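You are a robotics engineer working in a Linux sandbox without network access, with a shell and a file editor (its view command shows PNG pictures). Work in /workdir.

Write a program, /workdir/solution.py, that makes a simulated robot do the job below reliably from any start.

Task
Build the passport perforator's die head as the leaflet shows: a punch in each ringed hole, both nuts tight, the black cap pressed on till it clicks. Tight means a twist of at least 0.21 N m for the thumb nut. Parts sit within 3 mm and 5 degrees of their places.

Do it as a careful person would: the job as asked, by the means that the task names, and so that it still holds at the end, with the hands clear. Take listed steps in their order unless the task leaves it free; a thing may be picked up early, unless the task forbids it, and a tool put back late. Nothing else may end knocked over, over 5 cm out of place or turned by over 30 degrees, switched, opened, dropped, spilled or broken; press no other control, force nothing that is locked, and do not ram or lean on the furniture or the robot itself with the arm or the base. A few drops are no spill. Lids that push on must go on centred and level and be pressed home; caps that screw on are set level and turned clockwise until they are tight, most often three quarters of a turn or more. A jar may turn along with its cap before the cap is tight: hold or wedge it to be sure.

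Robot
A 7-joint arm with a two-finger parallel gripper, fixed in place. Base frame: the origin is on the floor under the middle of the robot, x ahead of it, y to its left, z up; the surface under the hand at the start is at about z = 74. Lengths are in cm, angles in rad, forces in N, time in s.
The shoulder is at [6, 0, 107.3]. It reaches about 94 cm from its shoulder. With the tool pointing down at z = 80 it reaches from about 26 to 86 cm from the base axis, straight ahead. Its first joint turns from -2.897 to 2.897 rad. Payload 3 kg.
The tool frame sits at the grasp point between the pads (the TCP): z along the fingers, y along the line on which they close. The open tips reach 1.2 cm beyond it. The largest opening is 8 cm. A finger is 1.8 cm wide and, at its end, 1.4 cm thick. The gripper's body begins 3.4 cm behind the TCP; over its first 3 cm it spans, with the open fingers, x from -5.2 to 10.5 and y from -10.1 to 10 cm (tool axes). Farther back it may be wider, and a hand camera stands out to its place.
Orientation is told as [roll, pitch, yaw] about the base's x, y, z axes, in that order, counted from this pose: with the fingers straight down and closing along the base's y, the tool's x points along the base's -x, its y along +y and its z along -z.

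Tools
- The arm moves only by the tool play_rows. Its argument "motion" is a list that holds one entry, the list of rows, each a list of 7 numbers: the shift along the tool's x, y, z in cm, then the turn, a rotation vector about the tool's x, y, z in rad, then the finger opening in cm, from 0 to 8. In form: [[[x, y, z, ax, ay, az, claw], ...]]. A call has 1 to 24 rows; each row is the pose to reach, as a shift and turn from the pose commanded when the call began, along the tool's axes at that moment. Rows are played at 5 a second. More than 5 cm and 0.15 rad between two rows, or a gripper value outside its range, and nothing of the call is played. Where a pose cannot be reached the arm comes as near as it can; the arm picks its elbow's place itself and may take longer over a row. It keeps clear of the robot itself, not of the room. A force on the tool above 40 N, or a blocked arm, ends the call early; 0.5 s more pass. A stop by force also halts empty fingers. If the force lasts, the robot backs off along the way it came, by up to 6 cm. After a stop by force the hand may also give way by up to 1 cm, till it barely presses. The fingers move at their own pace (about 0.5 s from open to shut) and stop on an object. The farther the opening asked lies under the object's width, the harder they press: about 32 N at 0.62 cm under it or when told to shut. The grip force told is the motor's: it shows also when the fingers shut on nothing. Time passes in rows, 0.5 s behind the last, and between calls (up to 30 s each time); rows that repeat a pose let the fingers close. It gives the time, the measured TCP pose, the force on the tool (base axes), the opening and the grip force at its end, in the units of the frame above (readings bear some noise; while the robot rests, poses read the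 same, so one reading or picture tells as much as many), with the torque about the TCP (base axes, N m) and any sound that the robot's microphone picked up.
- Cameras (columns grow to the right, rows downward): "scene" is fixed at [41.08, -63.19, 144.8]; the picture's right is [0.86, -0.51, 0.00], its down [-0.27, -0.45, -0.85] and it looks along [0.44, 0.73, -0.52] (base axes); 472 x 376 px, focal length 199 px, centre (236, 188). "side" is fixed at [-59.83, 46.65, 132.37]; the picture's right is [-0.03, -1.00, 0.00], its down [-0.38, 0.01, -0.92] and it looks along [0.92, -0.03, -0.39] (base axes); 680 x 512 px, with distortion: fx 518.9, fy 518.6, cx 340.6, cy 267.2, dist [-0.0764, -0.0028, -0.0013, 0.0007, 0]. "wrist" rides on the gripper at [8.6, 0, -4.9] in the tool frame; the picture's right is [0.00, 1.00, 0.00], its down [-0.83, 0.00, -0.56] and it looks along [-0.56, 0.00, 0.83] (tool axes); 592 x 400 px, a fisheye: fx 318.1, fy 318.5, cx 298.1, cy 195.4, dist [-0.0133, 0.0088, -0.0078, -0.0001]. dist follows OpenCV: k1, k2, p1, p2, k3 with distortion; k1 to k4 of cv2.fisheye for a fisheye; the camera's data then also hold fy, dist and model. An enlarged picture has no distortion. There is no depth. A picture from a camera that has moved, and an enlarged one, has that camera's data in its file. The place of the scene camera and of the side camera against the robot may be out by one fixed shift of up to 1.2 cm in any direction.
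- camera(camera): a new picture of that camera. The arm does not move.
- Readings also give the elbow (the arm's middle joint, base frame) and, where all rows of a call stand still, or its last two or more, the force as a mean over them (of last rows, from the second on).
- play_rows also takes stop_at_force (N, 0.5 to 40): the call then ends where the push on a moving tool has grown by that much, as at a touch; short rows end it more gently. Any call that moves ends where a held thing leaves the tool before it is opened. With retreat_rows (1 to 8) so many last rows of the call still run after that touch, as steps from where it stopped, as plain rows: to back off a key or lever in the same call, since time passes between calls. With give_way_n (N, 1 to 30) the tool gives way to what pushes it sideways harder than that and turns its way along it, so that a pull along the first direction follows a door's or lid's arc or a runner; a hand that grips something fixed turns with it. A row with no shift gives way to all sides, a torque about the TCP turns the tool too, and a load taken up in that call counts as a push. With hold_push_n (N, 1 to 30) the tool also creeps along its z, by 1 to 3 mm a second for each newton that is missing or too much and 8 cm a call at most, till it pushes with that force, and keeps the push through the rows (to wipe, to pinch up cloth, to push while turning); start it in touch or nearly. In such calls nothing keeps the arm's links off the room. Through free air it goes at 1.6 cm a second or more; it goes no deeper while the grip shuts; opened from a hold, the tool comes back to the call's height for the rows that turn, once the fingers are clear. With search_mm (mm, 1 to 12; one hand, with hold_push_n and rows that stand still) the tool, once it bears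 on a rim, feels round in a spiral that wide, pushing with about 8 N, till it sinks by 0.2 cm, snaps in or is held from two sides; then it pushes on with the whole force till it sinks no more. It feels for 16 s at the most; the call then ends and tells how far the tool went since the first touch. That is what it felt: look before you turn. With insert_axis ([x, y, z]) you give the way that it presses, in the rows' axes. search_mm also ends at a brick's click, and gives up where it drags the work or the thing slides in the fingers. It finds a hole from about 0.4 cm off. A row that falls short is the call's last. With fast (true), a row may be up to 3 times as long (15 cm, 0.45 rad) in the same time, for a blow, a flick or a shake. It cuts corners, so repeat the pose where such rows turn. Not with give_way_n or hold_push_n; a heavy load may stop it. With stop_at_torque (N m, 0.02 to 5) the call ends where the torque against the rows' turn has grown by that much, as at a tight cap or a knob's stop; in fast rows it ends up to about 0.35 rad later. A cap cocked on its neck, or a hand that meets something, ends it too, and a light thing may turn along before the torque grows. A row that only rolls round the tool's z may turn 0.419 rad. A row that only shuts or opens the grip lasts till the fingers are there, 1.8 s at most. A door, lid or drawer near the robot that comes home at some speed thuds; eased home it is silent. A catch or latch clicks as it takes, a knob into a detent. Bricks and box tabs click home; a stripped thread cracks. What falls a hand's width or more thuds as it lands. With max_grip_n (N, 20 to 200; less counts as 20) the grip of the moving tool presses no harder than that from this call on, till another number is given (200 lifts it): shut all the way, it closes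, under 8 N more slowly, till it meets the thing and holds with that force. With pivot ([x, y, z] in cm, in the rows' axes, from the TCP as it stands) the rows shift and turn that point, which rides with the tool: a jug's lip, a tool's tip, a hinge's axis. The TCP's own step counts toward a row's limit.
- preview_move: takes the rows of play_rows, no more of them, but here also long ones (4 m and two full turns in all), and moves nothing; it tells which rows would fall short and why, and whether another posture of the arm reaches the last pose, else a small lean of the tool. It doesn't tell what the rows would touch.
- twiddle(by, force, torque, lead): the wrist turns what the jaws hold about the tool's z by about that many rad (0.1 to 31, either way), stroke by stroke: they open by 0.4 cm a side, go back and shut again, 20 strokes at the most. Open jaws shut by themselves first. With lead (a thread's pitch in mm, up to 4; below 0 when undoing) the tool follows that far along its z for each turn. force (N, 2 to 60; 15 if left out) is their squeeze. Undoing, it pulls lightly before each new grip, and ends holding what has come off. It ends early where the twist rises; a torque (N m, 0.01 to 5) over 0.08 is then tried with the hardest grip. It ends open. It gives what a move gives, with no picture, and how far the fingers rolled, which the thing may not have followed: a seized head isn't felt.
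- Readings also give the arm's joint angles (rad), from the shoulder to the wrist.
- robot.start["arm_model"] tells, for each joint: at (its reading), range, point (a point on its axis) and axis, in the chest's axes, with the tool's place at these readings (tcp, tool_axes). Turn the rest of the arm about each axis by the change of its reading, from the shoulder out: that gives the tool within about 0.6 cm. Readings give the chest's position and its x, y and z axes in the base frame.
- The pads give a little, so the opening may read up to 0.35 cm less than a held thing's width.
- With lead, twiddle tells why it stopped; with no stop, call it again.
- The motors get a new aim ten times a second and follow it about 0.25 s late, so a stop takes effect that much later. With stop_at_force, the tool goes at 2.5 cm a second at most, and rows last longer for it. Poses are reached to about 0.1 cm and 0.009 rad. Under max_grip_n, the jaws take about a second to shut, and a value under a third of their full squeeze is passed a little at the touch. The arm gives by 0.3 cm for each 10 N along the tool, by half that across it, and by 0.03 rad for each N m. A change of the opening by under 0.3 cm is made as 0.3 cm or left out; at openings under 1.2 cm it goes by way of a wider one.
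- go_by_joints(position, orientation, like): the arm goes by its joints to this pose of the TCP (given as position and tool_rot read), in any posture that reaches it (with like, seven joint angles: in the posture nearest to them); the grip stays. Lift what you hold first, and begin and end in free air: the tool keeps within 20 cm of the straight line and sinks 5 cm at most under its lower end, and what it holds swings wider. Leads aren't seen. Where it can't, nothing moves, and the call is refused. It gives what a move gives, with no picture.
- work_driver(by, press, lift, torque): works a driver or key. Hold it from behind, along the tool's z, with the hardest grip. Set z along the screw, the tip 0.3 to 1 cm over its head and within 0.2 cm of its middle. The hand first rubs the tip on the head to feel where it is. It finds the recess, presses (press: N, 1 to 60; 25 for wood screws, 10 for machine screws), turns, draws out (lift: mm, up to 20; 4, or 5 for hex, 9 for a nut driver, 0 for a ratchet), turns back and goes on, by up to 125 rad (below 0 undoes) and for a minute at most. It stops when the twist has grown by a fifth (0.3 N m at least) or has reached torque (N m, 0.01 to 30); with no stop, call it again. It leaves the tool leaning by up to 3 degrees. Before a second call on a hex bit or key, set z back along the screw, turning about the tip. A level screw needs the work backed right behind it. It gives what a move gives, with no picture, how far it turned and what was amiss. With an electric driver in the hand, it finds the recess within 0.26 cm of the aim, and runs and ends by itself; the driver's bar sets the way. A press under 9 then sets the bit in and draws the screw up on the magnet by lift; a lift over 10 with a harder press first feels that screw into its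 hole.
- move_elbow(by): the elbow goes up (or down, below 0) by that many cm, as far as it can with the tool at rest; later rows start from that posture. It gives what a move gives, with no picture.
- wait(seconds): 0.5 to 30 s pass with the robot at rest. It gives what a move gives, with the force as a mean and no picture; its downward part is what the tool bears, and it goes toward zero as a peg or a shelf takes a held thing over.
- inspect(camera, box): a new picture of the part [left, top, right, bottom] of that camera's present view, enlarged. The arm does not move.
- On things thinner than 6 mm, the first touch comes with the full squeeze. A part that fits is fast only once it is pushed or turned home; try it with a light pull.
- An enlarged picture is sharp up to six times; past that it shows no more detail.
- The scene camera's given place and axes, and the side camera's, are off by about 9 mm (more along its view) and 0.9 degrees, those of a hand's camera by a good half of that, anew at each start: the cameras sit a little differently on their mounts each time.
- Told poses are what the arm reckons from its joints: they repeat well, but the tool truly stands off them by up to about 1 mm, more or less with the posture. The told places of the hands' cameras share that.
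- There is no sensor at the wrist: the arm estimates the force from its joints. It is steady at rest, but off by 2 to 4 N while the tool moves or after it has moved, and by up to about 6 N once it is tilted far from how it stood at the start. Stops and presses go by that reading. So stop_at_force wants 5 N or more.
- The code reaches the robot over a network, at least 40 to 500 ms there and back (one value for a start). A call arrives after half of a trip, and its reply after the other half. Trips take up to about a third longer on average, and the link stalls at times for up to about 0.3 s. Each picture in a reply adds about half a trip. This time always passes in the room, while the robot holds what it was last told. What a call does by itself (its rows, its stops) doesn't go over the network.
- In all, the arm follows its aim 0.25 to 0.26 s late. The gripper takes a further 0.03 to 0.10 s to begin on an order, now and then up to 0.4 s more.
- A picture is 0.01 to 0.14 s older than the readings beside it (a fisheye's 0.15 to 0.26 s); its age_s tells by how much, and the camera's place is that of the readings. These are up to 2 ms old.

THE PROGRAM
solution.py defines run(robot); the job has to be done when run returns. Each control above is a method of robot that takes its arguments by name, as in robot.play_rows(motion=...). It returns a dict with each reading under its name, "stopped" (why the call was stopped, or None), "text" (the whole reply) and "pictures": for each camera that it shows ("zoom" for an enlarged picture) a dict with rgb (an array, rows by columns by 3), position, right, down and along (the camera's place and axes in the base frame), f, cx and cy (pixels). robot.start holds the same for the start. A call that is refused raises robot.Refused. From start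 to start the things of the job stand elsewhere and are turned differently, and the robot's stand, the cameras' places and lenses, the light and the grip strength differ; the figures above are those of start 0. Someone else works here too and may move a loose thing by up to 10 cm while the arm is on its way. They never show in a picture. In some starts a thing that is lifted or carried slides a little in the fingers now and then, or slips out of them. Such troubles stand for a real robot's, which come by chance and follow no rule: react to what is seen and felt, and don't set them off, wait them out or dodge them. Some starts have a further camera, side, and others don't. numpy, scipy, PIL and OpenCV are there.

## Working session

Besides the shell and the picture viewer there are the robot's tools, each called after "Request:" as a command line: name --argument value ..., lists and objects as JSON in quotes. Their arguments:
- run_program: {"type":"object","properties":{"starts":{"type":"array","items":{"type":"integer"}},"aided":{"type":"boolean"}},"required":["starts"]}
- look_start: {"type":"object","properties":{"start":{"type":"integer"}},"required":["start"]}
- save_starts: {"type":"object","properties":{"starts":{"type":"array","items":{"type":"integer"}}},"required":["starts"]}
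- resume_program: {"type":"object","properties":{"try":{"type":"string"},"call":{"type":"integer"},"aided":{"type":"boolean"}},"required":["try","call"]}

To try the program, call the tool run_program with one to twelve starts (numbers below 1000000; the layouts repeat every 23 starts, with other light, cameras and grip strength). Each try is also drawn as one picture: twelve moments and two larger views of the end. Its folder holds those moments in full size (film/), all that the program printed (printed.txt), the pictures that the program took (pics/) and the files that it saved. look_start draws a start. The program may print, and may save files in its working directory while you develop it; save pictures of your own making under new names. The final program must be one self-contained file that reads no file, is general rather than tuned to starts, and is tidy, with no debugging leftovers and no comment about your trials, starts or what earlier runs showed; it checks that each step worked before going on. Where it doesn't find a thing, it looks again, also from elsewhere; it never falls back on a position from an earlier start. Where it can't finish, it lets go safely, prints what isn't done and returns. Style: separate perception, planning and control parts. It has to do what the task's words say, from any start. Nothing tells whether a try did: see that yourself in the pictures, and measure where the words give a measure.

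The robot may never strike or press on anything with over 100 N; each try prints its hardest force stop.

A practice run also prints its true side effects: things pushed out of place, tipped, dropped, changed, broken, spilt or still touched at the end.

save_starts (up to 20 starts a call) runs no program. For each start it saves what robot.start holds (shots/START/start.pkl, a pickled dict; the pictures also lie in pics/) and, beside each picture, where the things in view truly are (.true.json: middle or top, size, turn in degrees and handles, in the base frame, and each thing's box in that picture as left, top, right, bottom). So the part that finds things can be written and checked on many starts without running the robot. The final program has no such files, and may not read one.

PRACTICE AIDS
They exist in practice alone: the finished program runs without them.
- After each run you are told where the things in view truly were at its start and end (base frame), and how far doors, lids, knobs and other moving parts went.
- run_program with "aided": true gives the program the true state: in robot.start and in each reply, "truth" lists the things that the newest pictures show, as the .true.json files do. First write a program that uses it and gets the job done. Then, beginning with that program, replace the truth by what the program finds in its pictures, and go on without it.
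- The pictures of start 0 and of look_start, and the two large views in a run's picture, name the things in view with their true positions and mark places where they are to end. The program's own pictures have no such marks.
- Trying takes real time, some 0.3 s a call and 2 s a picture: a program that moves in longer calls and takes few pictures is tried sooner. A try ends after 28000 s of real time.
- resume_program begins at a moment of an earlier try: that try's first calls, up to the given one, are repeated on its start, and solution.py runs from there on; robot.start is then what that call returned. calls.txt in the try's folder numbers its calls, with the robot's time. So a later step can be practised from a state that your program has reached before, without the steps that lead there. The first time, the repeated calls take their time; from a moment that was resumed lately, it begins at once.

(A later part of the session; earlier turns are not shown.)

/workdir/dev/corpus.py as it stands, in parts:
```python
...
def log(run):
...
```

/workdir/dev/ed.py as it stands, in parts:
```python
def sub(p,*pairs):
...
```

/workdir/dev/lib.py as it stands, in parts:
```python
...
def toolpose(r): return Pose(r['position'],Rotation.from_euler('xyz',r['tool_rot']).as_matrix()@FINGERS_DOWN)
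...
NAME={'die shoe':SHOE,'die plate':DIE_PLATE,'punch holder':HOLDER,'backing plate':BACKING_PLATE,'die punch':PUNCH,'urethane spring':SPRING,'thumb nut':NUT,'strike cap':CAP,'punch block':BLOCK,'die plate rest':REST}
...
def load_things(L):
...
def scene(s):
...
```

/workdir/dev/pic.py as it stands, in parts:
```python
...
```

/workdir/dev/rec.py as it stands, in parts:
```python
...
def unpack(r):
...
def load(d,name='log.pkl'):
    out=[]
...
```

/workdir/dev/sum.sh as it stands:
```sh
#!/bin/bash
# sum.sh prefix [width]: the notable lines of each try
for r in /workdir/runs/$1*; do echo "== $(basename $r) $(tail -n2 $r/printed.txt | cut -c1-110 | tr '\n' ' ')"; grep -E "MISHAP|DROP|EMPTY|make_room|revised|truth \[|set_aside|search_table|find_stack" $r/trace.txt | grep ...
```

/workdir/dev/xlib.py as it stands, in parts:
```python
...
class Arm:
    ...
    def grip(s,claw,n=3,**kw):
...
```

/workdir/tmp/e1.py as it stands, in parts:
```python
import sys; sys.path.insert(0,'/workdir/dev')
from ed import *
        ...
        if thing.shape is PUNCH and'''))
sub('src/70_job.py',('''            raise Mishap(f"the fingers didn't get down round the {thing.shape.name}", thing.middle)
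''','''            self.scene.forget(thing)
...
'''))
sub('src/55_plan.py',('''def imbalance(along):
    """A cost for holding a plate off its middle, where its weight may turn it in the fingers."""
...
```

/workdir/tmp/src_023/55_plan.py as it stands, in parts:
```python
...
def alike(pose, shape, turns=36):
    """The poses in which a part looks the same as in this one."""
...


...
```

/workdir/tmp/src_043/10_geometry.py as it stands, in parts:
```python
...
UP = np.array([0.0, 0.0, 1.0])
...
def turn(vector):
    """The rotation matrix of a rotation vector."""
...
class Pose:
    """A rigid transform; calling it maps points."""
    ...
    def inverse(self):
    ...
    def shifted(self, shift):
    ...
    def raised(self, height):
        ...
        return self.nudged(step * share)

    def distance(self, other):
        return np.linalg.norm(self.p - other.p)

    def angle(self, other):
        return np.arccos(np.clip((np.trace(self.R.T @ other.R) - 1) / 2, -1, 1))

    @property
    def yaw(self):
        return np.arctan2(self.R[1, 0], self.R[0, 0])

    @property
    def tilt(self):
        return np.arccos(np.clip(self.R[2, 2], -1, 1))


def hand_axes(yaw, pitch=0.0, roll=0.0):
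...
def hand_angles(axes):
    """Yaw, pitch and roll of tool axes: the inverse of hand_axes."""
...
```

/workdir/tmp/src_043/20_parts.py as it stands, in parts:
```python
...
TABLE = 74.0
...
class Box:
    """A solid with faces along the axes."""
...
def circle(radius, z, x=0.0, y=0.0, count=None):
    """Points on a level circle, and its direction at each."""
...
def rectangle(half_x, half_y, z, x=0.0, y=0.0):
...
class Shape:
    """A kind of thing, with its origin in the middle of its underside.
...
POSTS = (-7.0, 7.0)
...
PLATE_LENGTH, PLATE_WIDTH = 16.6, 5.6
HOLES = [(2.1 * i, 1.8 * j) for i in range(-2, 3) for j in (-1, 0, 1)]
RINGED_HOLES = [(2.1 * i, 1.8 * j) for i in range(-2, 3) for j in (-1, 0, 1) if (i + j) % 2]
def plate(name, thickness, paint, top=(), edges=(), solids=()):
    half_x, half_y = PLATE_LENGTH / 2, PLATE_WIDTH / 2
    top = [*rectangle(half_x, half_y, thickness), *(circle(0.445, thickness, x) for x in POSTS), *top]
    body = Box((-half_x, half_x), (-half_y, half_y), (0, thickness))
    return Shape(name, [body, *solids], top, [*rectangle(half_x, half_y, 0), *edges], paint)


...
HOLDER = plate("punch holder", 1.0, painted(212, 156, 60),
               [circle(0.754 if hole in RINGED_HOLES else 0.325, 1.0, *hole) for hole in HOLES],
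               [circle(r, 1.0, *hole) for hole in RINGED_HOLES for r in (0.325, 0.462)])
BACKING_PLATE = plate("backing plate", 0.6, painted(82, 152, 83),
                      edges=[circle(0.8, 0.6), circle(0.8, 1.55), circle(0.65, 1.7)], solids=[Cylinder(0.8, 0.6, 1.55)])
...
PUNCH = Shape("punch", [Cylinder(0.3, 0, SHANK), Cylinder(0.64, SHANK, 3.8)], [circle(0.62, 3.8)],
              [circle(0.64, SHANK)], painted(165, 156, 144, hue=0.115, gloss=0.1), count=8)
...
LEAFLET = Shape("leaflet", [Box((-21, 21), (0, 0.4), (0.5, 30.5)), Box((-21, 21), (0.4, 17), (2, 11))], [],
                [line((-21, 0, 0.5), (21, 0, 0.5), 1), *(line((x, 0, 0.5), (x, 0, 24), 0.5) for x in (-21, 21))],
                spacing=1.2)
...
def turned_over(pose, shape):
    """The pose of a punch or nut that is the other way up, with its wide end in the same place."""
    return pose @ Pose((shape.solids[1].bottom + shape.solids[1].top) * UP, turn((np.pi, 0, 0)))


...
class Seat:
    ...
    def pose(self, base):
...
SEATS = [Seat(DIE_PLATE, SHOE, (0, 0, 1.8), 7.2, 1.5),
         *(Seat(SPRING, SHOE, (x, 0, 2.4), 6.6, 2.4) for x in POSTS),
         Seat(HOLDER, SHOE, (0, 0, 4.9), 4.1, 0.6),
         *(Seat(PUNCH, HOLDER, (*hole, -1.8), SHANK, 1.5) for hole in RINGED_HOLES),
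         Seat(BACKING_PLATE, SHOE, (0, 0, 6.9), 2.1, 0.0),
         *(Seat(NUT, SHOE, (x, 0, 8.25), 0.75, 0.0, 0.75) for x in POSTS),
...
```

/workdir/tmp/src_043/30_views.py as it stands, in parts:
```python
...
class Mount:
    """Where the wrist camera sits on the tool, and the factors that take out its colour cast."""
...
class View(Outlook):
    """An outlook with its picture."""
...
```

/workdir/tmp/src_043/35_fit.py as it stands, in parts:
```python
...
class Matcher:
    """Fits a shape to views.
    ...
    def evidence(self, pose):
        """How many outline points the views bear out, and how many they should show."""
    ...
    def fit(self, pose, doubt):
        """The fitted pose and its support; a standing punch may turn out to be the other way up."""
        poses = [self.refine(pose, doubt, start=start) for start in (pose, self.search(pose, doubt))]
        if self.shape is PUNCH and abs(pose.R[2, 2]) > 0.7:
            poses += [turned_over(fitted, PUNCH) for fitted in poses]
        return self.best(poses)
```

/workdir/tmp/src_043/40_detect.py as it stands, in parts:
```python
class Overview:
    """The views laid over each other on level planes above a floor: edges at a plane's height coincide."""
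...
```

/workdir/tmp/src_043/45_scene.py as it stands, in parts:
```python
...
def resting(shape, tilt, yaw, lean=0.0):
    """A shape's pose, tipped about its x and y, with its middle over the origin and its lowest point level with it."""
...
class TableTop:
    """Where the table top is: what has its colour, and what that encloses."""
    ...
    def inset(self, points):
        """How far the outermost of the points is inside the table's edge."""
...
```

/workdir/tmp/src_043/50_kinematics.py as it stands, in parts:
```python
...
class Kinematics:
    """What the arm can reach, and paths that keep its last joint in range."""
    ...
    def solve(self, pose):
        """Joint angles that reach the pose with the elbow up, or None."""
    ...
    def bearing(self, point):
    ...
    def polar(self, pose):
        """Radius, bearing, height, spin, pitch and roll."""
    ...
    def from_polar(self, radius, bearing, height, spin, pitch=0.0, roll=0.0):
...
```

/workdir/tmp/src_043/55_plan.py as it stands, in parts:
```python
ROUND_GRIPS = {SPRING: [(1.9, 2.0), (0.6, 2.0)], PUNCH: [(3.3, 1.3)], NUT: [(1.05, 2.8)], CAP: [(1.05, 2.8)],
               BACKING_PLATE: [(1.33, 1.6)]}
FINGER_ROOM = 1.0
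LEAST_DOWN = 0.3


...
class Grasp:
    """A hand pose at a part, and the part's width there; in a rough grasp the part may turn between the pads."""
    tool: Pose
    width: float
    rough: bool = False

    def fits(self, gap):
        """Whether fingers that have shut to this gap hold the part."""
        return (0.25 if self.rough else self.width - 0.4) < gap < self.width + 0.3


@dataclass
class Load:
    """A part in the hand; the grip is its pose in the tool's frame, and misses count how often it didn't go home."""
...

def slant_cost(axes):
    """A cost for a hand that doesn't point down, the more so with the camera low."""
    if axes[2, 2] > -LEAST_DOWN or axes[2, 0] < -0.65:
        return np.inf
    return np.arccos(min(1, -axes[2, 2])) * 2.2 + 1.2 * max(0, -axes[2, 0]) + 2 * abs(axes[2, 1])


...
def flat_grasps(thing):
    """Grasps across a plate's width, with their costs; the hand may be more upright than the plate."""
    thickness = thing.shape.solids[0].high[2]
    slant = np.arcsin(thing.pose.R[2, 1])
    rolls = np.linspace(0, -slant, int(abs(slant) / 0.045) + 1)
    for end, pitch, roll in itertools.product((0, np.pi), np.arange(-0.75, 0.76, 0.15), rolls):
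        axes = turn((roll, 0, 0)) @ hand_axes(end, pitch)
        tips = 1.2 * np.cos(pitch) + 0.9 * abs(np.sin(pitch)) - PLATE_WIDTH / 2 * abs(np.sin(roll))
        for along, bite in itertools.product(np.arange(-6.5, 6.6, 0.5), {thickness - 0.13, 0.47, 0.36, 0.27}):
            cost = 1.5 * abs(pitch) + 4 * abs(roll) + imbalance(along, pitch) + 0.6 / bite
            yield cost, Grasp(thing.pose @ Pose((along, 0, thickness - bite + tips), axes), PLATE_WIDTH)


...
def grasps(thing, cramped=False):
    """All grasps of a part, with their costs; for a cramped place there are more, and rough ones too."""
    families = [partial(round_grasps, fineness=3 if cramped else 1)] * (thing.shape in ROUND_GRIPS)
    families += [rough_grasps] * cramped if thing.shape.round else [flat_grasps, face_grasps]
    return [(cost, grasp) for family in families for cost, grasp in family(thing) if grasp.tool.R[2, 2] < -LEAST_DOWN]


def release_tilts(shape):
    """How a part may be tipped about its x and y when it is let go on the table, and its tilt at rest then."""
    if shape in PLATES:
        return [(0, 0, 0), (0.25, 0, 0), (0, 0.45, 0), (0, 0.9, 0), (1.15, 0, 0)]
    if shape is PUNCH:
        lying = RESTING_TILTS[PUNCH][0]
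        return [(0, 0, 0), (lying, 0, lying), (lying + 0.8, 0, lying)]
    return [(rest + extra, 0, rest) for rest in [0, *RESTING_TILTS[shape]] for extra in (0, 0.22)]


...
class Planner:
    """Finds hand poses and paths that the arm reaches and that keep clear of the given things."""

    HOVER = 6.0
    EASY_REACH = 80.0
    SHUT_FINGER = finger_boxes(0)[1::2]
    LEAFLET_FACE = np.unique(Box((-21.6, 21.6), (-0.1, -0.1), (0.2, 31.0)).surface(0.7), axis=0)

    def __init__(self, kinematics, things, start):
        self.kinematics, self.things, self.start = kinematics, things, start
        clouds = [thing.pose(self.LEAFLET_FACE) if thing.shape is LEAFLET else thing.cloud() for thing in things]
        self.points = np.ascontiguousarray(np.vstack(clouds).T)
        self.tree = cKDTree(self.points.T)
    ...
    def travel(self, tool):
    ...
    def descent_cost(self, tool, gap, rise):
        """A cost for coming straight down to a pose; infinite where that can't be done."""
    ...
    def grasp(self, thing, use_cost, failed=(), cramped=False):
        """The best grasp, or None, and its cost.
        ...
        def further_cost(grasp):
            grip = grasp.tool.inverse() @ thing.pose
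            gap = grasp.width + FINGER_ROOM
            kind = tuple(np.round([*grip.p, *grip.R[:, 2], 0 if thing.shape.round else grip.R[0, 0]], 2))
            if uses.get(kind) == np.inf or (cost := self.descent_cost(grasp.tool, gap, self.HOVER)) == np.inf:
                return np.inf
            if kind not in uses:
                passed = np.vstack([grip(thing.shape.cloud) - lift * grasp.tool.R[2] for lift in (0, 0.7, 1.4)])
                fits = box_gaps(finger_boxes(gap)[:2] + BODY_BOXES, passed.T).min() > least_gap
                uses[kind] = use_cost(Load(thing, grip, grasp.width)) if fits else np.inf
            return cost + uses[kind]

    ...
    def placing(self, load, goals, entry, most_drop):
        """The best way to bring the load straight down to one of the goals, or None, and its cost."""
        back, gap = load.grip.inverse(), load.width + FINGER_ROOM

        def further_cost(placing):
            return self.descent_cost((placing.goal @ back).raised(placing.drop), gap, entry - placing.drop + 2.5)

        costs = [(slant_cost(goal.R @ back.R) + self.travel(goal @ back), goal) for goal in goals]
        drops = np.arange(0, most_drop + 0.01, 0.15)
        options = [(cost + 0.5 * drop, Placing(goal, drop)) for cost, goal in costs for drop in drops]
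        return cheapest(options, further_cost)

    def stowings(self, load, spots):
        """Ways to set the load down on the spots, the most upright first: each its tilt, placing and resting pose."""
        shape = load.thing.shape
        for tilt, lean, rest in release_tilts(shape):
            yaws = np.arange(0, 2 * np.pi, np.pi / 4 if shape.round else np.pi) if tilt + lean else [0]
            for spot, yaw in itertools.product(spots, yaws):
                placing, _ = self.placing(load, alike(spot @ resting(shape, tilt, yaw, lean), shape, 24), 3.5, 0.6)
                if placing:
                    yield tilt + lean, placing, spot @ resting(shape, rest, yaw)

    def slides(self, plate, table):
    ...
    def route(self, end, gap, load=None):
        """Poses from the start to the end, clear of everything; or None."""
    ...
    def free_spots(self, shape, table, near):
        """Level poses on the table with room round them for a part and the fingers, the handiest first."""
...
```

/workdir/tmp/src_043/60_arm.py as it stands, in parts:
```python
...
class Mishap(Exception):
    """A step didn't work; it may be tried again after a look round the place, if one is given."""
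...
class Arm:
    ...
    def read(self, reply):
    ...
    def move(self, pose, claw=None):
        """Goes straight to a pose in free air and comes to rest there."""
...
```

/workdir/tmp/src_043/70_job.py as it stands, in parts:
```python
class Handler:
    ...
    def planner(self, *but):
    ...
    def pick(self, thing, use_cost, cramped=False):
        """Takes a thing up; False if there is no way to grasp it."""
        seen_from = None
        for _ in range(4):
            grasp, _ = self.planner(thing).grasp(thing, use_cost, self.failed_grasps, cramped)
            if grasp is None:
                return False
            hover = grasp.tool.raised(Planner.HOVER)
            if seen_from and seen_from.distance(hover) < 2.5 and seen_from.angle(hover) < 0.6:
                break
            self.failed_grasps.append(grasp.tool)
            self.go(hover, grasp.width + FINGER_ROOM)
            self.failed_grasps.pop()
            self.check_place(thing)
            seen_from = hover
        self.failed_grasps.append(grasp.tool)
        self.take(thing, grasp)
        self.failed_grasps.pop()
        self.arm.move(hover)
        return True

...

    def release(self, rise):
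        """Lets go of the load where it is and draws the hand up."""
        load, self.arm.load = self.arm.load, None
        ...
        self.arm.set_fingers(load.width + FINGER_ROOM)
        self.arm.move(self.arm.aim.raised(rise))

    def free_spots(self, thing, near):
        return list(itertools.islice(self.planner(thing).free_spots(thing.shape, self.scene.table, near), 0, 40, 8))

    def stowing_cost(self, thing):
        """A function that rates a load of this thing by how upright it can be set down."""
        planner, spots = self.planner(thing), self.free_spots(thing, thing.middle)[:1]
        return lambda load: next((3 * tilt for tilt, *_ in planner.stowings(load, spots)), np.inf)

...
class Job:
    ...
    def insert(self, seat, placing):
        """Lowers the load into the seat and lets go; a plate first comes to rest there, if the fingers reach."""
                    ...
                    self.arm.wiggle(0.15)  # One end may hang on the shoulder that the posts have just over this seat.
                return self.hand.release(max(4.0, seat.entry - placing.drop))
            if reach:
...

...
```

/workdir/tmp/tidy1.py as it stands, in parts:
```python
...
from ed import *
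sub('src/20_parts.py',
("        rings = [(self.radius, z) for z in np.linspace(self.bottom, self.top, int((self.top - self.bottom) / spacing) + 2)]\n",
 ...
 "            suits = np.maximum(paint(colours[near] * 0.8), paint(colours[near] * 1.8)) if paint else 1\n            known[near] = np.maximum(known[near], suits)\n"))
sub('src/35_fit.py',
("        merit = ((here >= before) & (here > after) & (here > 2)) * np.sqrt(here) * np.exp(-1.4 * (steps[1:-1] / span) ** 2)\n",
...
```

```bash
cd /workdir && cat > tmp/e20.py <<'EOF'
import sys; sys.path.insert(0,'/workdir/dev')
from ed import *
sub('src/20_parts.py',
('''    top = [*rectangle(half_x, half_y, thickness), *(circle(0.445, thickness, x) for x in POSTS), *top]
    body = Box((-half_x, half_x), (-half_y, half_y), (0, thickness))
    return Shape(name, [body, *solids], top, [*rectangle(half_x, half_y, 0), *edges], paint)
''','''    upper, lower = ([*rectangle(half_x, half_y, z), *(circle(0.445, z, x) for x in POSTS)] for z in (thickness, 0))
    body = Box((-half_x, half_x), (-half_y, half_y), (0, thickness))
    return Shape(name, [body, *solids], [*upper, *top], [*lower, *edges], paint)
'''),
('''               [circle(r, 1.0, *hole) for hole in RINGED_HOLES for r in (0.325, 0.462)])
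''','''               [*(circle(r, 1.0, *hole) for hole in RINGED_HOLES for r in (0.325, 0.462)),
                *(circle(0.325, 0, *hole) for hole in HOLES)])
'''),
('''    """The pose of a punch or nut that is the other way up, with its wide end in the same place."""
    return pose @ Pose((shape.solids[1].bottom + shape.solids[1].top) * UP, turn((np.pi, 0, 0)))
''','''    """The pose of a punch, nut or plate that is the other way up, with its widest piece in the same place."""
    height = shape.solids[1].bottom + shape.solids[1].top if shape.round else shape.solids[0].high[2]
    return pose @ Pose(height * UP, turn((np.pi, 0, 0)))
'''))
sub('src/35_fit.py',
('''        """The fitted pose and its support; a standing punch may turn out to be the other way up."""
''','''        """The fitted pose and its support; a standing punch or a plate may turn out to be the other way up."""
'''),
('''        if self.shape is PUNCH and abs(pose.R[2, 2]) > 0.7:
            poses += [turned_over(fitted, PUNCH) for fitted in poses]
''','''        if self.shape in (HOLDER, BACKING_PLATE) or (self.shape is PUNCH and abs(pose.R[2, 2]) > 0.7):
            poses += [turned_over(fitted, self.shape) for fitted in poses]
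'''))
EOF
python tmp/e20.py && cat > tmp/f5.py <<'EOF'
"flip margins of the recorded holder/backing fits: f5.py prefix..."
import sys; sys.path.insert(0,'/workdir/dev')
from corpus import *
S={s.name:s for s in list(NAME.values())+[LEAFLET]}
for pre in sys.argv[1:]:
  for d in sorted(glob.glob('/workdir/runs/'+pre+'*')):
    run=d.split('/')[-1]
    try: L=log(run); F=rec.load(d,'fits.pkl')
    except Exception as e: continue
    m=Mount(toolpose(L[0][2]),rec.unpack(L[1][2])['pictures']['wrist']); out=[]
    for f in F:
        if f['shape'] not in('punch holder','backing plate') or f['caller']=='still_there' or f['rating']<.27: continue
        m.pose=Pose(*f['mount'][:2]); m.balance=f['mount'][2]; V=[]
        for c in f['views']:
            last=[r for n,kw,r,t in L[:c] if 'position' in r][-1]; V.append(View(list(rec.unpack(L[c][2])['pictures'].values())[0],toolpose(last),last['finger_gap'],m))
        sh=S[f['shape']]; M=Matcher(sh,V,load_things(f['others'])); p=Pose(*f['pose'])
        (a,ea),(b,eb)=M.evidence(p),M.evidence(turned_over(p,sh))
        mg=((a-.3*ea)-(b-.3*eb))/max(ea,eb); out.append((mg,f['shape'][0],f['n'],f['caller'][:7],f['rating']))
    print(run,len(out),' '.join('%s%d:%s:%.3f(%.2f)'%(s,n,c[0],mg,r) for mg,s,n,c,r in sorted(out)[:4]),flush=True)
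EOF
export OMP_NUM_THREADS=1 OPENBLAS_NUM_THREADS=1; timeout 500 python tmp/f5.py 043 041
```

```text
043_start70 10 b357:t:0.082(0.69) b357:t:0.083(0.69) b357:t:0.083(0.69) b365:l:0.107(0.76)
043_start71 10 b287:t:0.039(0.68) b287:t:0.039(0.68) b287:t:0.040(0.69) b297:l:0.095(0.73)
043_start72 10 b359:t:0.037(0.66) b359:t:0.037(0.66) b359:t:0.037(0.66) b369:l:0.069(0.68)
043_start73 10 b258:l:0.097(0.79) b265:t:0.113(0.71) b265:t:0.113(0.71) b265:t:0.114(0.71)
043_start74 10 b285:t:0.018(0.68) b285:t:0.018(0.68) b285:t:0.020(0.68) b293:l:0.078(0.73)
043_start75 11 b285:l:-0.109(0.58) b292:t:-0.102(0.51) b292:t:-0.102(0.52) b292:t:-0.102(0.52)
043_start76 12 b285:t:0.054(0.67) b285:t:0.054(0.67) b285:t:0.066(0.67) b278:l:0.098(0.77)
043_start77 10 b269:t:0.127(0.71) b269:t:0.128(0.71) b269:t:0.132(0.71) b262:l:0.143(0.83)
043_start78 10 b287:t:0.043(0.64) b287:t:0.047(0.64) b287:t:0.047(0.65) b280:l:0.083(0.82)
043_start79 10 b264:t:0.037(0.63) b264:t:0.037(0.63) b264:t:0.038(0.63) b257:l:0.097(0.76)
041_start60 10 b296:t:0.021(0.66) b296:t:0.034(0.66) b296:t:0.035(0.66) b288:l:0.102(0.72)
041_start61 10 b264:t:0.028(0.63) b264:t:0.028(0.63) b264:t:0.028(0.63) b257:l:0.084(0.75)
041_start62 10 b266:t:0.070(0.68) b266:t:0.070(0.69) b266:t:0.071(0.69) b259:l:0.098(0.76)
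041_start63 10 b282:t:0.041(0.65) b282:t:0.044(0.65) b282:t:0.045(0.65) b274:l:0.079(0.76)
041_start64 10 b265:l:0.093(0.78) b274:t:0.102(0.73) b274:t:0.102(0.73) b274:t:0.103(0.73)
041_start65 13 b278:l:0.041(0.73) b263:l:0.053(0.78) b254:l:0.066(0.75) b270:t:0.067(0.74)
041_start66 10 b265:t:0.048(0.66) b265:t:0.050(0.66) b265:t:0.050(0.66) b258:l:0.087(0.77)
041_start67 10 b262:t:0.060(0.62) b262:t:0.061(0.62) b262:t:0.061(0.62) b270:l:0.090(0.71)
041_start68 10 b289:t:0.005(0.57) b289:t:0.057(0.66) b289:t:0.079(0.66) b281:l:0.091(0.80)
041_start69 12 b269:l:0.077(0.75) b327:l:0.099(0.78) b336:l:0.099(0.79) b291:l:0.102(0.80)
```

```bash
cd /workdir && export OMP_NUM_THREADS=1 OPENBLAS_NUM_THREADS=1; (timeout 520 python tmp/f5.py 042 040 039 038 037 036 > tmp/f5a.txt 2>&1 &) ; timeout 520 python tmp/f5.py 035 034 033 032 031 030 029 028 > tmp/f5b.txt 2>&1; sleep 5; cat tmp/f5a.txt tmp/f5b.txt | wc -l; cat tmp/f5a.txt tmp/f5b.txt | awk '{split($3,a,":"); if ($2>0 && a[3]+0<0.015) print}' | cut -c1-150
```

```text
67
040_start101 15 b389:l:-0.089(0.57) b399:l:-0.089(0.57) b369:l:-0.088(0.56) b359:l:-0.087(0.57)
039_start12 7 b431:l:0.011(0.61) b343:l:0.014(0.60) p99:t:0.303(0.82) p99:t:0.303(0.82)
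036_start59 10 b260:t:0.008(0.58) b260:t:0.008(0.58) b260:t:0.009(0.58) b269:l:0.107(0.72)
035_start13 10 b311:t:0.002(0.51) b311:t:0.007(0.51) b311:t:0.007(0.52) b321:l:0.099(0.72)
```

```bash
cd /workdir && export OMP_NUM_THREADS=1 OPENBLAS_NUM_THREADS=1; dev/sum.sh 040_start101 170 30; cat runs/040_start101/printed.txt | cut -c1-200 | tail -3; timeout 100 python dev/pic.py 040_start101 359,389 1 n
```

```text
== 040_start101 Stopped: the backing plate can't be grasped. Not done: seat a backing plate (1x), seat a thumb nut (2x), run d calls 401 sim 994 real 1204 cpu 207 drops 3 MB 203 
43 > set_aside .
45 DROP die plate u 0.01 [30.5 80.52 85.85]/[2.2 -0.48 -0.02]
58 new die plate@[30.06 80.24 75.13]T0.13 err [-0.07 -0.03 -0.07]
60 MISHAP the die plate isn't in its place
69 new die plate@[24.5 84.5 74.66]T0.08 err [-0.01 0.02 -0.04]
78 > set_aside .
151 DROP punch holder u 1.11 [45.82 50.91 85.85]/[2.36 0. 0.]
163 new punch holder@[45.13 51.62 73.95] err [-0.07 0.02 -0.05]
327 DROP backing plate u 1.19 [55.79 62.22 86.72]/[-0.27 -0. 0.]
339 new backing plate@[60.06 65.32 75.04] err [-0.04 0.02 1.01]
339 MISHAP the backing plate can't be grasped
349 new
349 MISHAP the backing plate can't be grasped
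359 new
359 MISHAP the backing plate can't be grasped
369 new
369 MISHAP the backing plate can't be grasped
379 new
379 MISHAP the backing plate can't be grasped
389 new
389 MISHAP the backing plate can't be grasped
399 new
399 MISHAP the backing plate can't be grasped
Stopped: the backing plate can't be grasped. Not done: seat a backing plate (1x), seat a thumb nut (2x), run down a thumb nut (2x), tighten a thumb nut (2x), seat a cap (1x), press the cap home (1x).
calls 401 sim 994 real 1204 cpu 207 drops 3 MB 203
```

View /workdir/tmp/a.png

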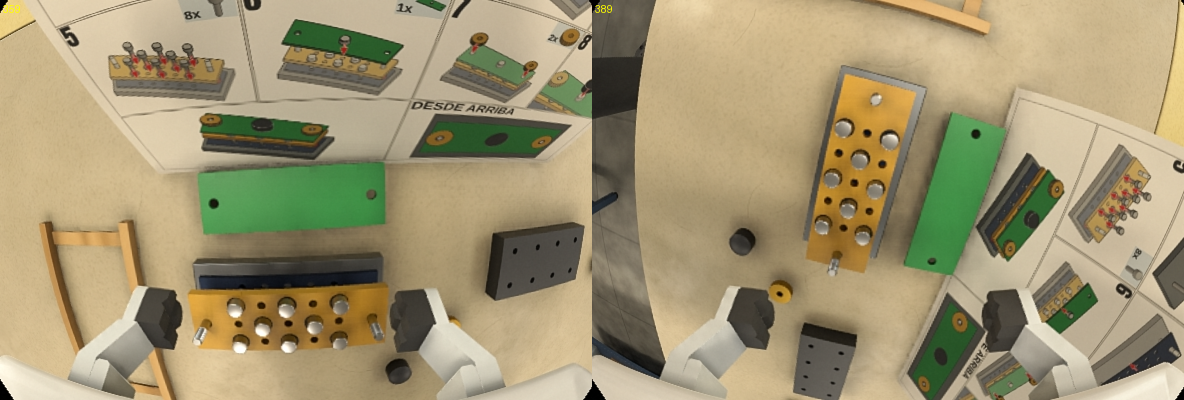

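```bash
cd /workdir && cat > tmp/e21.py <<'EOF'
import sys; sys.path.insert(0,'/workdir/dev')
from ed import *
sub('src/55_plan.py',
('''    width: float
    misses: int = 0
''','''    width: float
    misses: int = 0

    def retreat(self, tool):
        """The shift by which the hand leaves it on the table: up, or back from under a plate that it has righted."""
        leans_on_hand = self.thing.shape in (HOLDER, BACKING_PLATE) and self.grip.R[2, 2] > 0.5
        return -11 * tool.R[:, 2] if leans_on_hand else HOVER * UP
'''),
('''FINGER_ROOM = 1.0
''','''FINGER_ROOM = 1.0
HOVER = 6.0
'''),
('''    HOVER = 6.0
    EASY_REACH''','''    EASY_REACH'''),
('''    slant = np.arcsin(thing.pose.R[2, 1])
''','''    lying = thing.pose if thing.pose.R[2, 2] > 0 else turned_over(thing.pose, thing.shape)
    slant = np.arcsin(lying.R[2, 1])
'''),
('''Grasp(thing.pose @ Pose((along, 0, thickness - bite + tips), axes), PLATE_WIDTH)''','''Grasp(lying @ Pose((along, 0, thickness - bite + tips), axes), PLATE_WIDTH)'''),
('''(0, 0.9, 0), (1.15, 0, 0)]''','''(0, 0.9, 0), (1.15, 0, 0), (0, 1.2, 0), (0, 1.35, 0)]'''),
('''                placing, _ = self.placing(load, alike(spot @ resting(shape, tilt, yaw, lean), shape, 24), 3.5, 0.6)
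                if placing:
                    yield tilt + lean, placing, spot @ resting(shape, rest, yaw)
''','''                low_end = shape.bounds.high[0] * (1 - np.cos(lean)) * turn(yaw * UP)[:, 0]
                tipped = spot @ resting(shape, tilt, yaw, lean).shifted(low_end)
                placing, _ = self.placing(load, alike(tipped, shape, 24), 3.5, 0.6)
                tool = placing and placing.goal @ load.grip.inverse()
                if placing and self.descent_cost(tool.shifted(load.retreat(tool)), load.width, 0) < np.inf:
                    yield tilt + lean, placing, spot @ resting(shape, rest, yaw)
'''))
import re
for f in('src/55_plan.py','src/70_job.py'):
    t=open(f).read().replace('self.HOVER','HOVER').replace('Planner.HOVER','HOVER'); open(f,'w').write(t)
sub('src/70_job.py',
('''            self.release(HOVER)
            raise Mishap(f"the {thing.shape.name} is stuck"''','''            self.release(HOVER * UP)
            raise Mishap(f"the {thing.shape.name} is stuck"'''),
('''    def release(self, rise):
        """Lets go of the load where it is and draws the hand up."""''','''    def release(self, retreat):
        """Lets go of the load where it is and shifts the hand away."""'''),
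('''        self.arm.move(self.arm.aim.raised(rise))
''','''        self.arm.move(self.arm.aim.shifted(retreat))
'''),
('''        self.release(HOVER)
        load.thing.pose = rest''','''        self.release(load.retreat(tool))
        load.thing.pose = rest'''),
('''                self.release(HOVER)
''','''                self.release(HOVER * UP)
'''),
('''self.hand.release(max(4.0, seat.entry - placing.drop))''','''self.hand.release(max(4.0, seat.entry - placing.drop) * UP)'''))
EOF
python tmp/e21.py; grep -n "HOVER" dev/wrap.py | head -3; cat > tmp/p10.py <<'EOF'
"flipped plates at random free places: p10.py count starts"
import sys; sys.path.insert(0,'/workdir/dev')
from lib import *
rng=np.random.default_rng(1)
for s in [int(a) for a in sys.argv[2:]]:
    st,V,T,m,K=scene(s); k=Kinematics(st); here=k.from_polar(60,k.bearing(K[0].pose.p),104,-3,.4)
    pts=np.array([t.pose.p[:2] for t in K]); table=TableTop(Overview(V,pts.min(0)-40,pts.max(0)+40)); fixed=[]
    for seat in SEATS[:13]:
        base=next(t for t in K if t.shape is seat.base); th=next(t for t in K if t.shape is seat.shape and t not in fixed)
        for trial in range(int(sys.argv[1]) if seat.shape in (HOLDER,BACKING_PLATE) else 0):
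            others=[t for t in K if t is not th]; tk=cKDTree(Planner(k,others,here).points[:2].T); at=th.pose.p
            for _ in range(999):
                tilt,lean=((np.pi,0) if th.shape is HOLDER else [(np.pi+.42,0),(np.pi,.135),(np.pi+.3,.04)][rng.integers(3)])
                pose=resting(th.shape,tilt,rng.uniform(0,6.3),lean).shifted((*(base.pose.p[:2]+rng.uniform(-30,30,2)),TABLE)); c=pose(th.shape.cloud)
                if table.inset(c)>0 and tk.query(c[:,:2])[0].min()>1 and 35<k.polar(pose)[0]<82: break
            th.pose=pose; t0=time.time(); P=Planner(k,others,here)
            spots=list(itertools.islice(P.free_spots(th.shape,table,th.middle),0,40,8))
            g,c=P.grasp(th,lambda L:P.placing(L,alike(seat.pose(base),seat.shape,12),seat.entry,seat.drop)[1]); t1=time.time()
            g2,c=P.grasp(th,lambda load: next((3 * tilt for tilt, *_ in P.stowings(load, spots[:1])), np.inf),cramped=True)
            o='%2d %s r%.0f seat:%s %.0fs %.0fs '%(s,th.shape.name[:3],k.polar(pose)[0],g is not None,t1-t0,time.time()-t1)
            if g2:
                L=Load(th,g2.tool.inverse()@th.pose,g2.width); q=turned_over(th.pose,th.shape).inverse()@g2.tool; tilt,pl,rest=next(P.stowings(L,spots)); tool=pl.goal@L.grip.inverse()
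                path=Planner(k,others,g2.tool.raised(6)).route(tool.raised(6+pl.drop),5.6,L)
                o+='w%.1f off %.1f p%.2f tilt %.2f drop %.1f'%(g2.width,q((0,0,.9))[0],hand_angles(q.R)[1],tilt,pl.drop)+' polar %s q %s path %s'%(k.polar(tool).round(2),k.solve(tool).round(1),path and len(path))
            else: o+='NONE spot r%.0f yaw %.2f'%(k.polar(spots[0])[0],spots[0].yaw-k.bearing(spots[0].p)) if spots else 'NO SPOT'
            print(o,flush=True)
        th.pose=seat.pose(base); fixed.append(th)
EOF
export OMP_NUM_THREADS=1 OPENBLAS_NUM_THREADS=1; timeout 500 python tmp/p10.py 2 0 1 2 3 | sed -e 's/  */ /g'
```

```text
 0 pun r51 seat:False 6s 8s NONE spot r58 yaw 0.79
 0 pun r68 seat:False 4s 4s NONE spot r42 yaw 1.57
 0 bac r45 seat:False 11s 16s NONE spot r50 yaw 0.00
 0 bac r61 seat:False 29s 39s NONE spot r62 yaw 0.00
 1 pun r57 seat:False 5s 2s w5.6 off -0.5 p-0.60 tilt 1.35 drop 0.0 polar [62.19 1.27 81.83 1.65 1.19 -0. ] q [0.9 0.8 0.1 1.7 1.1 1.3 0.6] path 45
 1 pun r42 seat:False 8s 3s w5.6 off -0.5 p-0.60 tilt 1.35 drop 0.0 polar [42.74 0.46 81.83 0.86 1.19 0. ] q [ 0.2 0.7 -0. 1.9 0.6 1.6 0.3] path 45
 1 bac r63 seat:False 3s 2s w5.6 off -1.0 p-0.60 tilt 1.35 drop 0.0 polar [66.13 1.22 83.29 1.63 1.19 0. ] q [0.9 0.9 0.1 1.5 1.1 1.4 0.7] path 18
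 1 bac r37 seat:False 34s 14s w5.6 off -0.5 p-0.60 tilt 1.35 drop 0.0 polar [37.11 0.76 81.91 0.11 1.19 -0.03] q [ 0.7 0.7 -0. 1.9 0.1 1.7 0.1] path 35
 2 pun r35 seat:False 8s 3s w5.6 off 0.5 p-0.60 tilt 1.35 drop 0.0 polar [46.73 1.47 81.83 -0.86 1.19 0. ] q [ 1.7 0.8 0. 1.8 -0.6 1.7 -0.3] path 18
 2 pun r43 seat:False 8s 10s NONE spot r58 yaw 0.00
 2 bac r38 seat:False 30s 15s w5.6 off -0.0 p-0.60 tilt 1.35 drop 0.6 polar [38.91 0.76 82.35 -0.81 1.19 -0.01] q [ 1. 0.6 0. 2. -0.5 1.6 -0.2] path 20
 2 bac r41 seat:False 29s 12s w5.6 off 0.5 p-0.60 tilt 1.35 drop 0.0 polar [42.83 0.4 81.86 0.81 1.19 0.01] q [ 0.2 0.7 -0. 1.9 0.5 1.7 0.3] path 34
 3 pun r60 seat:False 6s 3s w5.6 off -0.5 p-0.60 tilt 1.35 drop 0.0 polar [61.48 0.09 81.83 -2.41 1.19 -0. ] q [ 0.4 0.6 -0.1 2.1 -2. 0.9 -0.4] path 29
 3 pun r60 seat:False 7s 9s NONE spot r58 yaw 0.00
 3 bac r60 seat:False 13s 18s NONE spot r62 yaw -0.00
 3 bac r57 seat:False 13s 17s NONE spot r54 yaw 0.79
```

```bash
cd /workdir && grep -n "retreat" src/*.py | cut -c1-140 && cat > tmp/e22.py <<'EOF'
import sys; sys.path.insert(0,'/workdir/dev')
from ed import *
sub('src/70_job.py',
('''        return list(itertools.islice(self.planner(thing).free_spots(thing.shape, self.scene.table, near), 0, 40, 8))
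''','''        """A choice of spots for a part; more for a plate, since the way it points matters."""
        spots = self.planner(thing).free_spots(thing.shape, self.scene.table, near)
        return list(itertools.islice(spots, 0, 35 if thing.shape.round else 84, 7))
'''),
('''self.free_spots(thing, thing.middle)[:1]
''','''self.free_spots(thing, thing.middle)[:1 if thing.shape.round else 8]
'''))
sub('tmp/p10.py',("0,40,8))","0,84,7))"),("spots[:1])","spots[:8])"))
EOF
python tmp/e22.py; export OMP_NUM_THREADS=1 OPENBLAS_NUM_THREADS=1; (timeout 500 python tmp/p10.py 2 0 2 3 > tmp/p10a.txt 2>&1 &); timeout 500 python tmp/p10.py 2 8 9 12 > tmp/p10b.txt 2>&1; sleep 20; cat tmp/p10a.txt tmp/p10b.txt | sed -e 's/  */ /g'
```

```text
src/55_plan.py:28:    def retreat(self, tool):
src/55_plan.py:271:                if placing and self.descent_cost(tool.shifted(load.retreat(tool)), load.width, 0) < np.inf:
src/70_job.py:216:    def release(self, retreat):
src/70_job.py:222:        self.arm.move(self.arm.aim.shifted(retreat))
src/70_job.py:244:        self.release(load.retreat(tool))
 0 pun r51 seat:False 6s 5s w5.6 off 0.5 p-0.60 tilt 1.35 drop 0.0 polar [50.72 0.31 81.83 0.85 1.19 0. ] q [0.1 0.9 0. 1.6 0.6 1.8 0.4] path 50
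 0 pun r68 seat:False 4s 8s NONE spot r42 yaw 1.57
 0 bac r45 seat:False 11s 33s NONE spot r50 yaw 0.00
 0 bac r61 seat:False 27s 31s w5.6 off 0.5 p-0.60 tilt 1.35 drop 0.0 polar [66.16 0.23 81.86 1.59 1.19 0.01] q [-0.1 1. 0.1 1.5 1.1 1.4 0.7] path 37
 2 pun r77 seat:False 5s 5s w5.6 off 0.5 p-0.60 tilt 1.35 drop 0.0 polar [61.48 -0.05 81.83 -2.41 1.19 -0. ] q [ 0.2 0.6 -0.1 2.1 -2. 0.9 -0.4] path 23
 2 pun r51 seat:False 6s 6s w5.6 off -0.5 p-0.60 tilt 1.35 drop 0.0 polar [42.74 0.36 81.83 0.86 1.19 -0. ] q [ 0.1 0.7 -0. 1.9 0.6 1.6 0.3] path 30
 2 bac r44 seat:False 5s 16s NONE spot r46 yaw -0.00
 2 bac r51 seat:False 12s 33s NONE spot r50 yaw 1.57
 3 pun r47 seat:False 6s 6s w5.6 off 1.5 p-0.60 tilt 1.35 drop 0.0 polar [50.58 0.22 80.85 0.86 1.19 -0. ] q [-0. 0.9 0. 1.6 0.6 1.8 0.4] path 43
 3 pun r64 seat:False 7s 6s w5.6 off -0.5 p-0.60 tilt 1.35 drop 0.0 polar [66.17 0.87 81.83 -1.64 1.19 -0. ] q [ 1.2 0.9 -0.1 1.5 -1.1 1.4 -0.7] path 21
 3 bac r56 seat:False 32s 31s w5.6 off -0.5 p-0.60 tilt 1.35 drop 0.0 polar [65.55 0.24 81.91 -2.3 1.19 -0.03] q [ 0.6 0.7 -0.1 1.9 -1.8 0.9 -0.5] path 22
 3 bac r55 seat:False 5s 4s w5.6 off 1.0 p-0.60 tilt 1.35 drop 0.0 polar [69.5 0.13 81.39 -2.41 1.19 0. ] q [ 0.4 0.8 -0.2 1.8 -1.9 0.8 -0.5] path 26
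 8 pun r41 seat:False 7s 13s NONE spot r46 yaw 0.79
 8 pun r40 seat:False 3s 4s w5.6 off -1.0 p-0.60 tilt 1.35 drop 0.0 polar [50.65 0.08 81.34 -0.85 1.19 -0. ] q [ 0.3 0.9 -0. 1.6 -0.6 1.8 -0.4] path 23
 8 bac r47 seat:False 25s 61s NONE spot r50 yaw 0.79
 8 bac r42 seat:False 29s 27s w5.6 off 0.5 p-0.60 tilt 1.35 drop 0.0 polar [42.26 0.66 81.86 1.63 1.19 0.01] q [ 0.3 0.5 -0. 2.3 1.2 1.3 0.3] path 32
 9 pun r62 seat:False 7s 3s w5.6 off 0.5 p-0.60 tilt 1.35 drop 0.0 polar [62.19 1.04 81.83 1.65 1.19 0. ] q [0.7 0.8 0.1 1.7 1.1 1.3 0.6] path 58
 9 pun r57 seat:False 4s 3s w5.6 off -1.0 p-0.60 tilt 1.35 drop 0.0 polar [62.19 1.03 81.34 1.65 1.19 -0. ] q [0.7 0.8 0.1 1.7 1.1 1.3 0.6] path 50
 9 bac r56 seat:False 28s 28s w5.6 off 0.5 p-0.60 tilt 1.35 drop 0.0 polar [54.2 1.07 81.86 1.6 1.19 0.01] q [0.7 0.7 0. 2. 1.1 1.3 0.5] path 38
 9 bac r52 seat:False 6s 6s w5.6 off -0.5 p-0.60 tilt 1.35 drop 0.0 polar [54.21 0.69 81.87 1.66 1.19 -0. ] q [0.3 0.7 0. 2. 1.2 1.3 0.5] path 42
12 pun r56 seat:False 4s 10s NONE spot r58 yaw 0.00
12 pun r54 seat:False 7s 9s w5.6 off -1.0 p-0.60 tilt 1.35 drop 0.0 polar [57.57 1.32 81.34 -2.42 1.19 -0. ] q [ 1.6 0.6 -0.1 2.2 -2.1 1. -0.3] path 30
12 bac r40 seat:False 26s 24s w5.6 off 0.5 p-0.60 tilt 1.35 drop 0.0 polar [42.26 0.8 81.86 1.63 1.19 0.01] q [ 0.4 0.5 -0. 2.3 1.2 1.3 0.3] path 34
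12 bac r40 seat:False 29s 25s w5.6 off -0.5 p-0.60 tilt 1.35 drop 0.0 polar [42.28 0.99 81.91 1.8 1.19 -0.03] q [ 0.6 0.5 -0. 2.4 1.3 1.3 0.3] path 47
```

```bash
cd /workdir && cat > tmp/e23.py <<'EOF'
import sys; sys.path.insert(0,'/workdir/dev')
from ed import *
sub('src/55_plan.py',
('''    def retreat(self, tool):
        """The shift by which the hand leaves it on the table: up, or back from under a plate that it has righted."""
        leans_on_hand = self.thing.shape in (HOLDER, BACKING_PLATE) and self.grip.R[2, 2] > 0.5
        return -11 * tool.R[:, 2] if leans_on_hand else HOVER * UP
''','''    @property
    def upside_down(self):
        """Whether it is a plate held from its underside; such a one is stood on end and falls over, face up."""
        return self.thing.shape in (HOLDER, BACKING_PLATE) and self.grip.R[2, 2] > 0.5

    def retreat(self, tool):
        """The shift by which the hand leaves it on the table: up, or back from under a plate that leans on it."""
        return -11 * tool.R[:, 2] if self.upside_down else HOVER * UP
'''),
('''def slant_cost(axes):''','''def slant_cost(axes, camera_dip=0.65):'''),
('''axes[2, 0] < -0.65:''','''axes[2, 0] < -camera_dip:'''),
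('''        costs = [(slant_cost(goal.R @ back.R) + self.travel(goal @ back), goal) for goal in goals]
''','''        slant = partial(slant_cost, camera_dip=1.0) if load.upside_down else slant_cost
        costs = [(slant(goal.R @ back.R) + self.travel(goal @ back), goal) for goal in goals]
'''),
('''    families = [partial(round_grasps, fineness=3 if cramped else 1)] * (thing.shape in ROUND_GRIPS)
''','''    has_round = thing.shape.round or (thing.shape is BACKING_PLATE and thing.pose.tilt < 2)
    families = [partial(round_grasps, fineness=3 if cramped else 1)] * has_round
'''))
EOF
python tmp/e23.py; export OMP_NUM_THREADS=1 OPENBLAS_NUM_THREADS=1; timeout 500 python tmp/p10.py 2 0 2 3 > tmp/p10a.txt 2>&1 & timeout 500 python tmp/p10.py 2 8 9 12 > tmp/p10b.txt 2>&1; wait; cat tmp/p10a.txt tmp/p10b.txt | sed -e 's/  */ /g'
```

```text
 0 pun r51 seat:False 6s 4s w5.6 off 0.5 p0.60 tilt 1.35 drop 0.6 polar [61.92 1.63 81.96 -0.72 -1.19 0. ] q [ 1.3 0.6 0.1 2.1 2. 0.9 -2.8] path 34
 0 pun r68 seat:False 3s 3s w5.6 off 0.5 p0.60 tilt 1.35 drop 0.6 polar [42.34 0.96 81.96 -1.44 -1.19 0. ] q [ 0.6 0.5 -0. 2.4 1.2 1.3 -2.8] path 38
Traceback (most recent call last):
 File "/workdir/tmp/p10.py", line 18, in <module>
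 g,c=P.grasp(th,lambda L:P.placing(L,alike(seat.pose(base),seat.shape,12),seat.entry,seat.drop)[1]); t1=time.time()
 ~~~~~~~^^^^^^^^^^^^^^^^^^^^^^^^^^^^^^^^^^^^^^^^^^^^^^^^^^^^^^^^^^^^^^^^^^^^^^^^^^^^^^^^^^^^^^^
 File "/workdir/src/55_plan.py", line 251, in grasp
 options = [(cost + self.travel(g.tool) + failures(g.tool), g) for cost, g in grasps(thing, cramped)]
 ~~~~~~^^^^^^^^^^^^^^^^
 File "/workdir/src/55_plan.py", line 132, in grasps
 families = [partial(round_grasps, fineness=3 if cramped else 1)] * has_round
 ~~~~~~~~~~~~~~~~~~~~~~~~~~~~~~~~~~~~~~~~~~~~~~~~~~~~~~^~~~~~~~~~~
TypeError: can't multiply sequence by non-int of type 'numpy.bool'
 8 pun r41 seat:False 7s 4s w5.6 off -0.5 p0.60 tilt 1.35 drop 0.6 polar [49.95 1.48 81.96 -0.71 -1.19 -0. ] q [ 1.2 0.4 0. 2.5 2.1 1.1 -2.9] path 39
 8 pun r40 seat:False 3s 3s w5.6 off -1.0 p-0.60 tilt 1.35 drop 0.0 polar [50.65 0.08 81.34 -0.85 1.19 -0. ] q [ 0.3 0.9 -0. 1.6 -0.6 1.8 -0.4] path 23
Traceback (most recent call last):
 File "/workdir/tmp/p10.py", line 18, in <module>
 g,c=P.grasp(th,lambda L:P.placing(L,alike(seat.pose(base),seat.shape,12),seat.entry,seat.drop)[1]); t1=time.time()
 ~~~~~~~^^^^^^^^^^^^^^^^^^^^^^^^^^^^^^^^^^^^^^^^^^^^^^^^^^^^^^^^^^^^^^^^^^^^^^^^^^^^^^^^^^^^^^^
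 File "/workdir/src/55_plan.py", line 251, in grasp
 options = [(cost + self.travel(g.tool) + failures(g.tool), g) for cost, g in grasps(thing, cramped)]
 ~~~~~~^^^^^^^^^^^^^^^^
 File "/workdir/src/55_plan.py", line 132, in grasps
 families = [partial(round_grasps, fineness=3 if cramped else 1)] * has_round
 ~~~~~~~~~~~~~~~~~~~~~~~~~~~~~~~~~~~~~~~~~~~~~~~~~~~~~~^~~~~~~~~~~
TypeError: can't multiply sequence by non-int of type 'numpy.bool'
```

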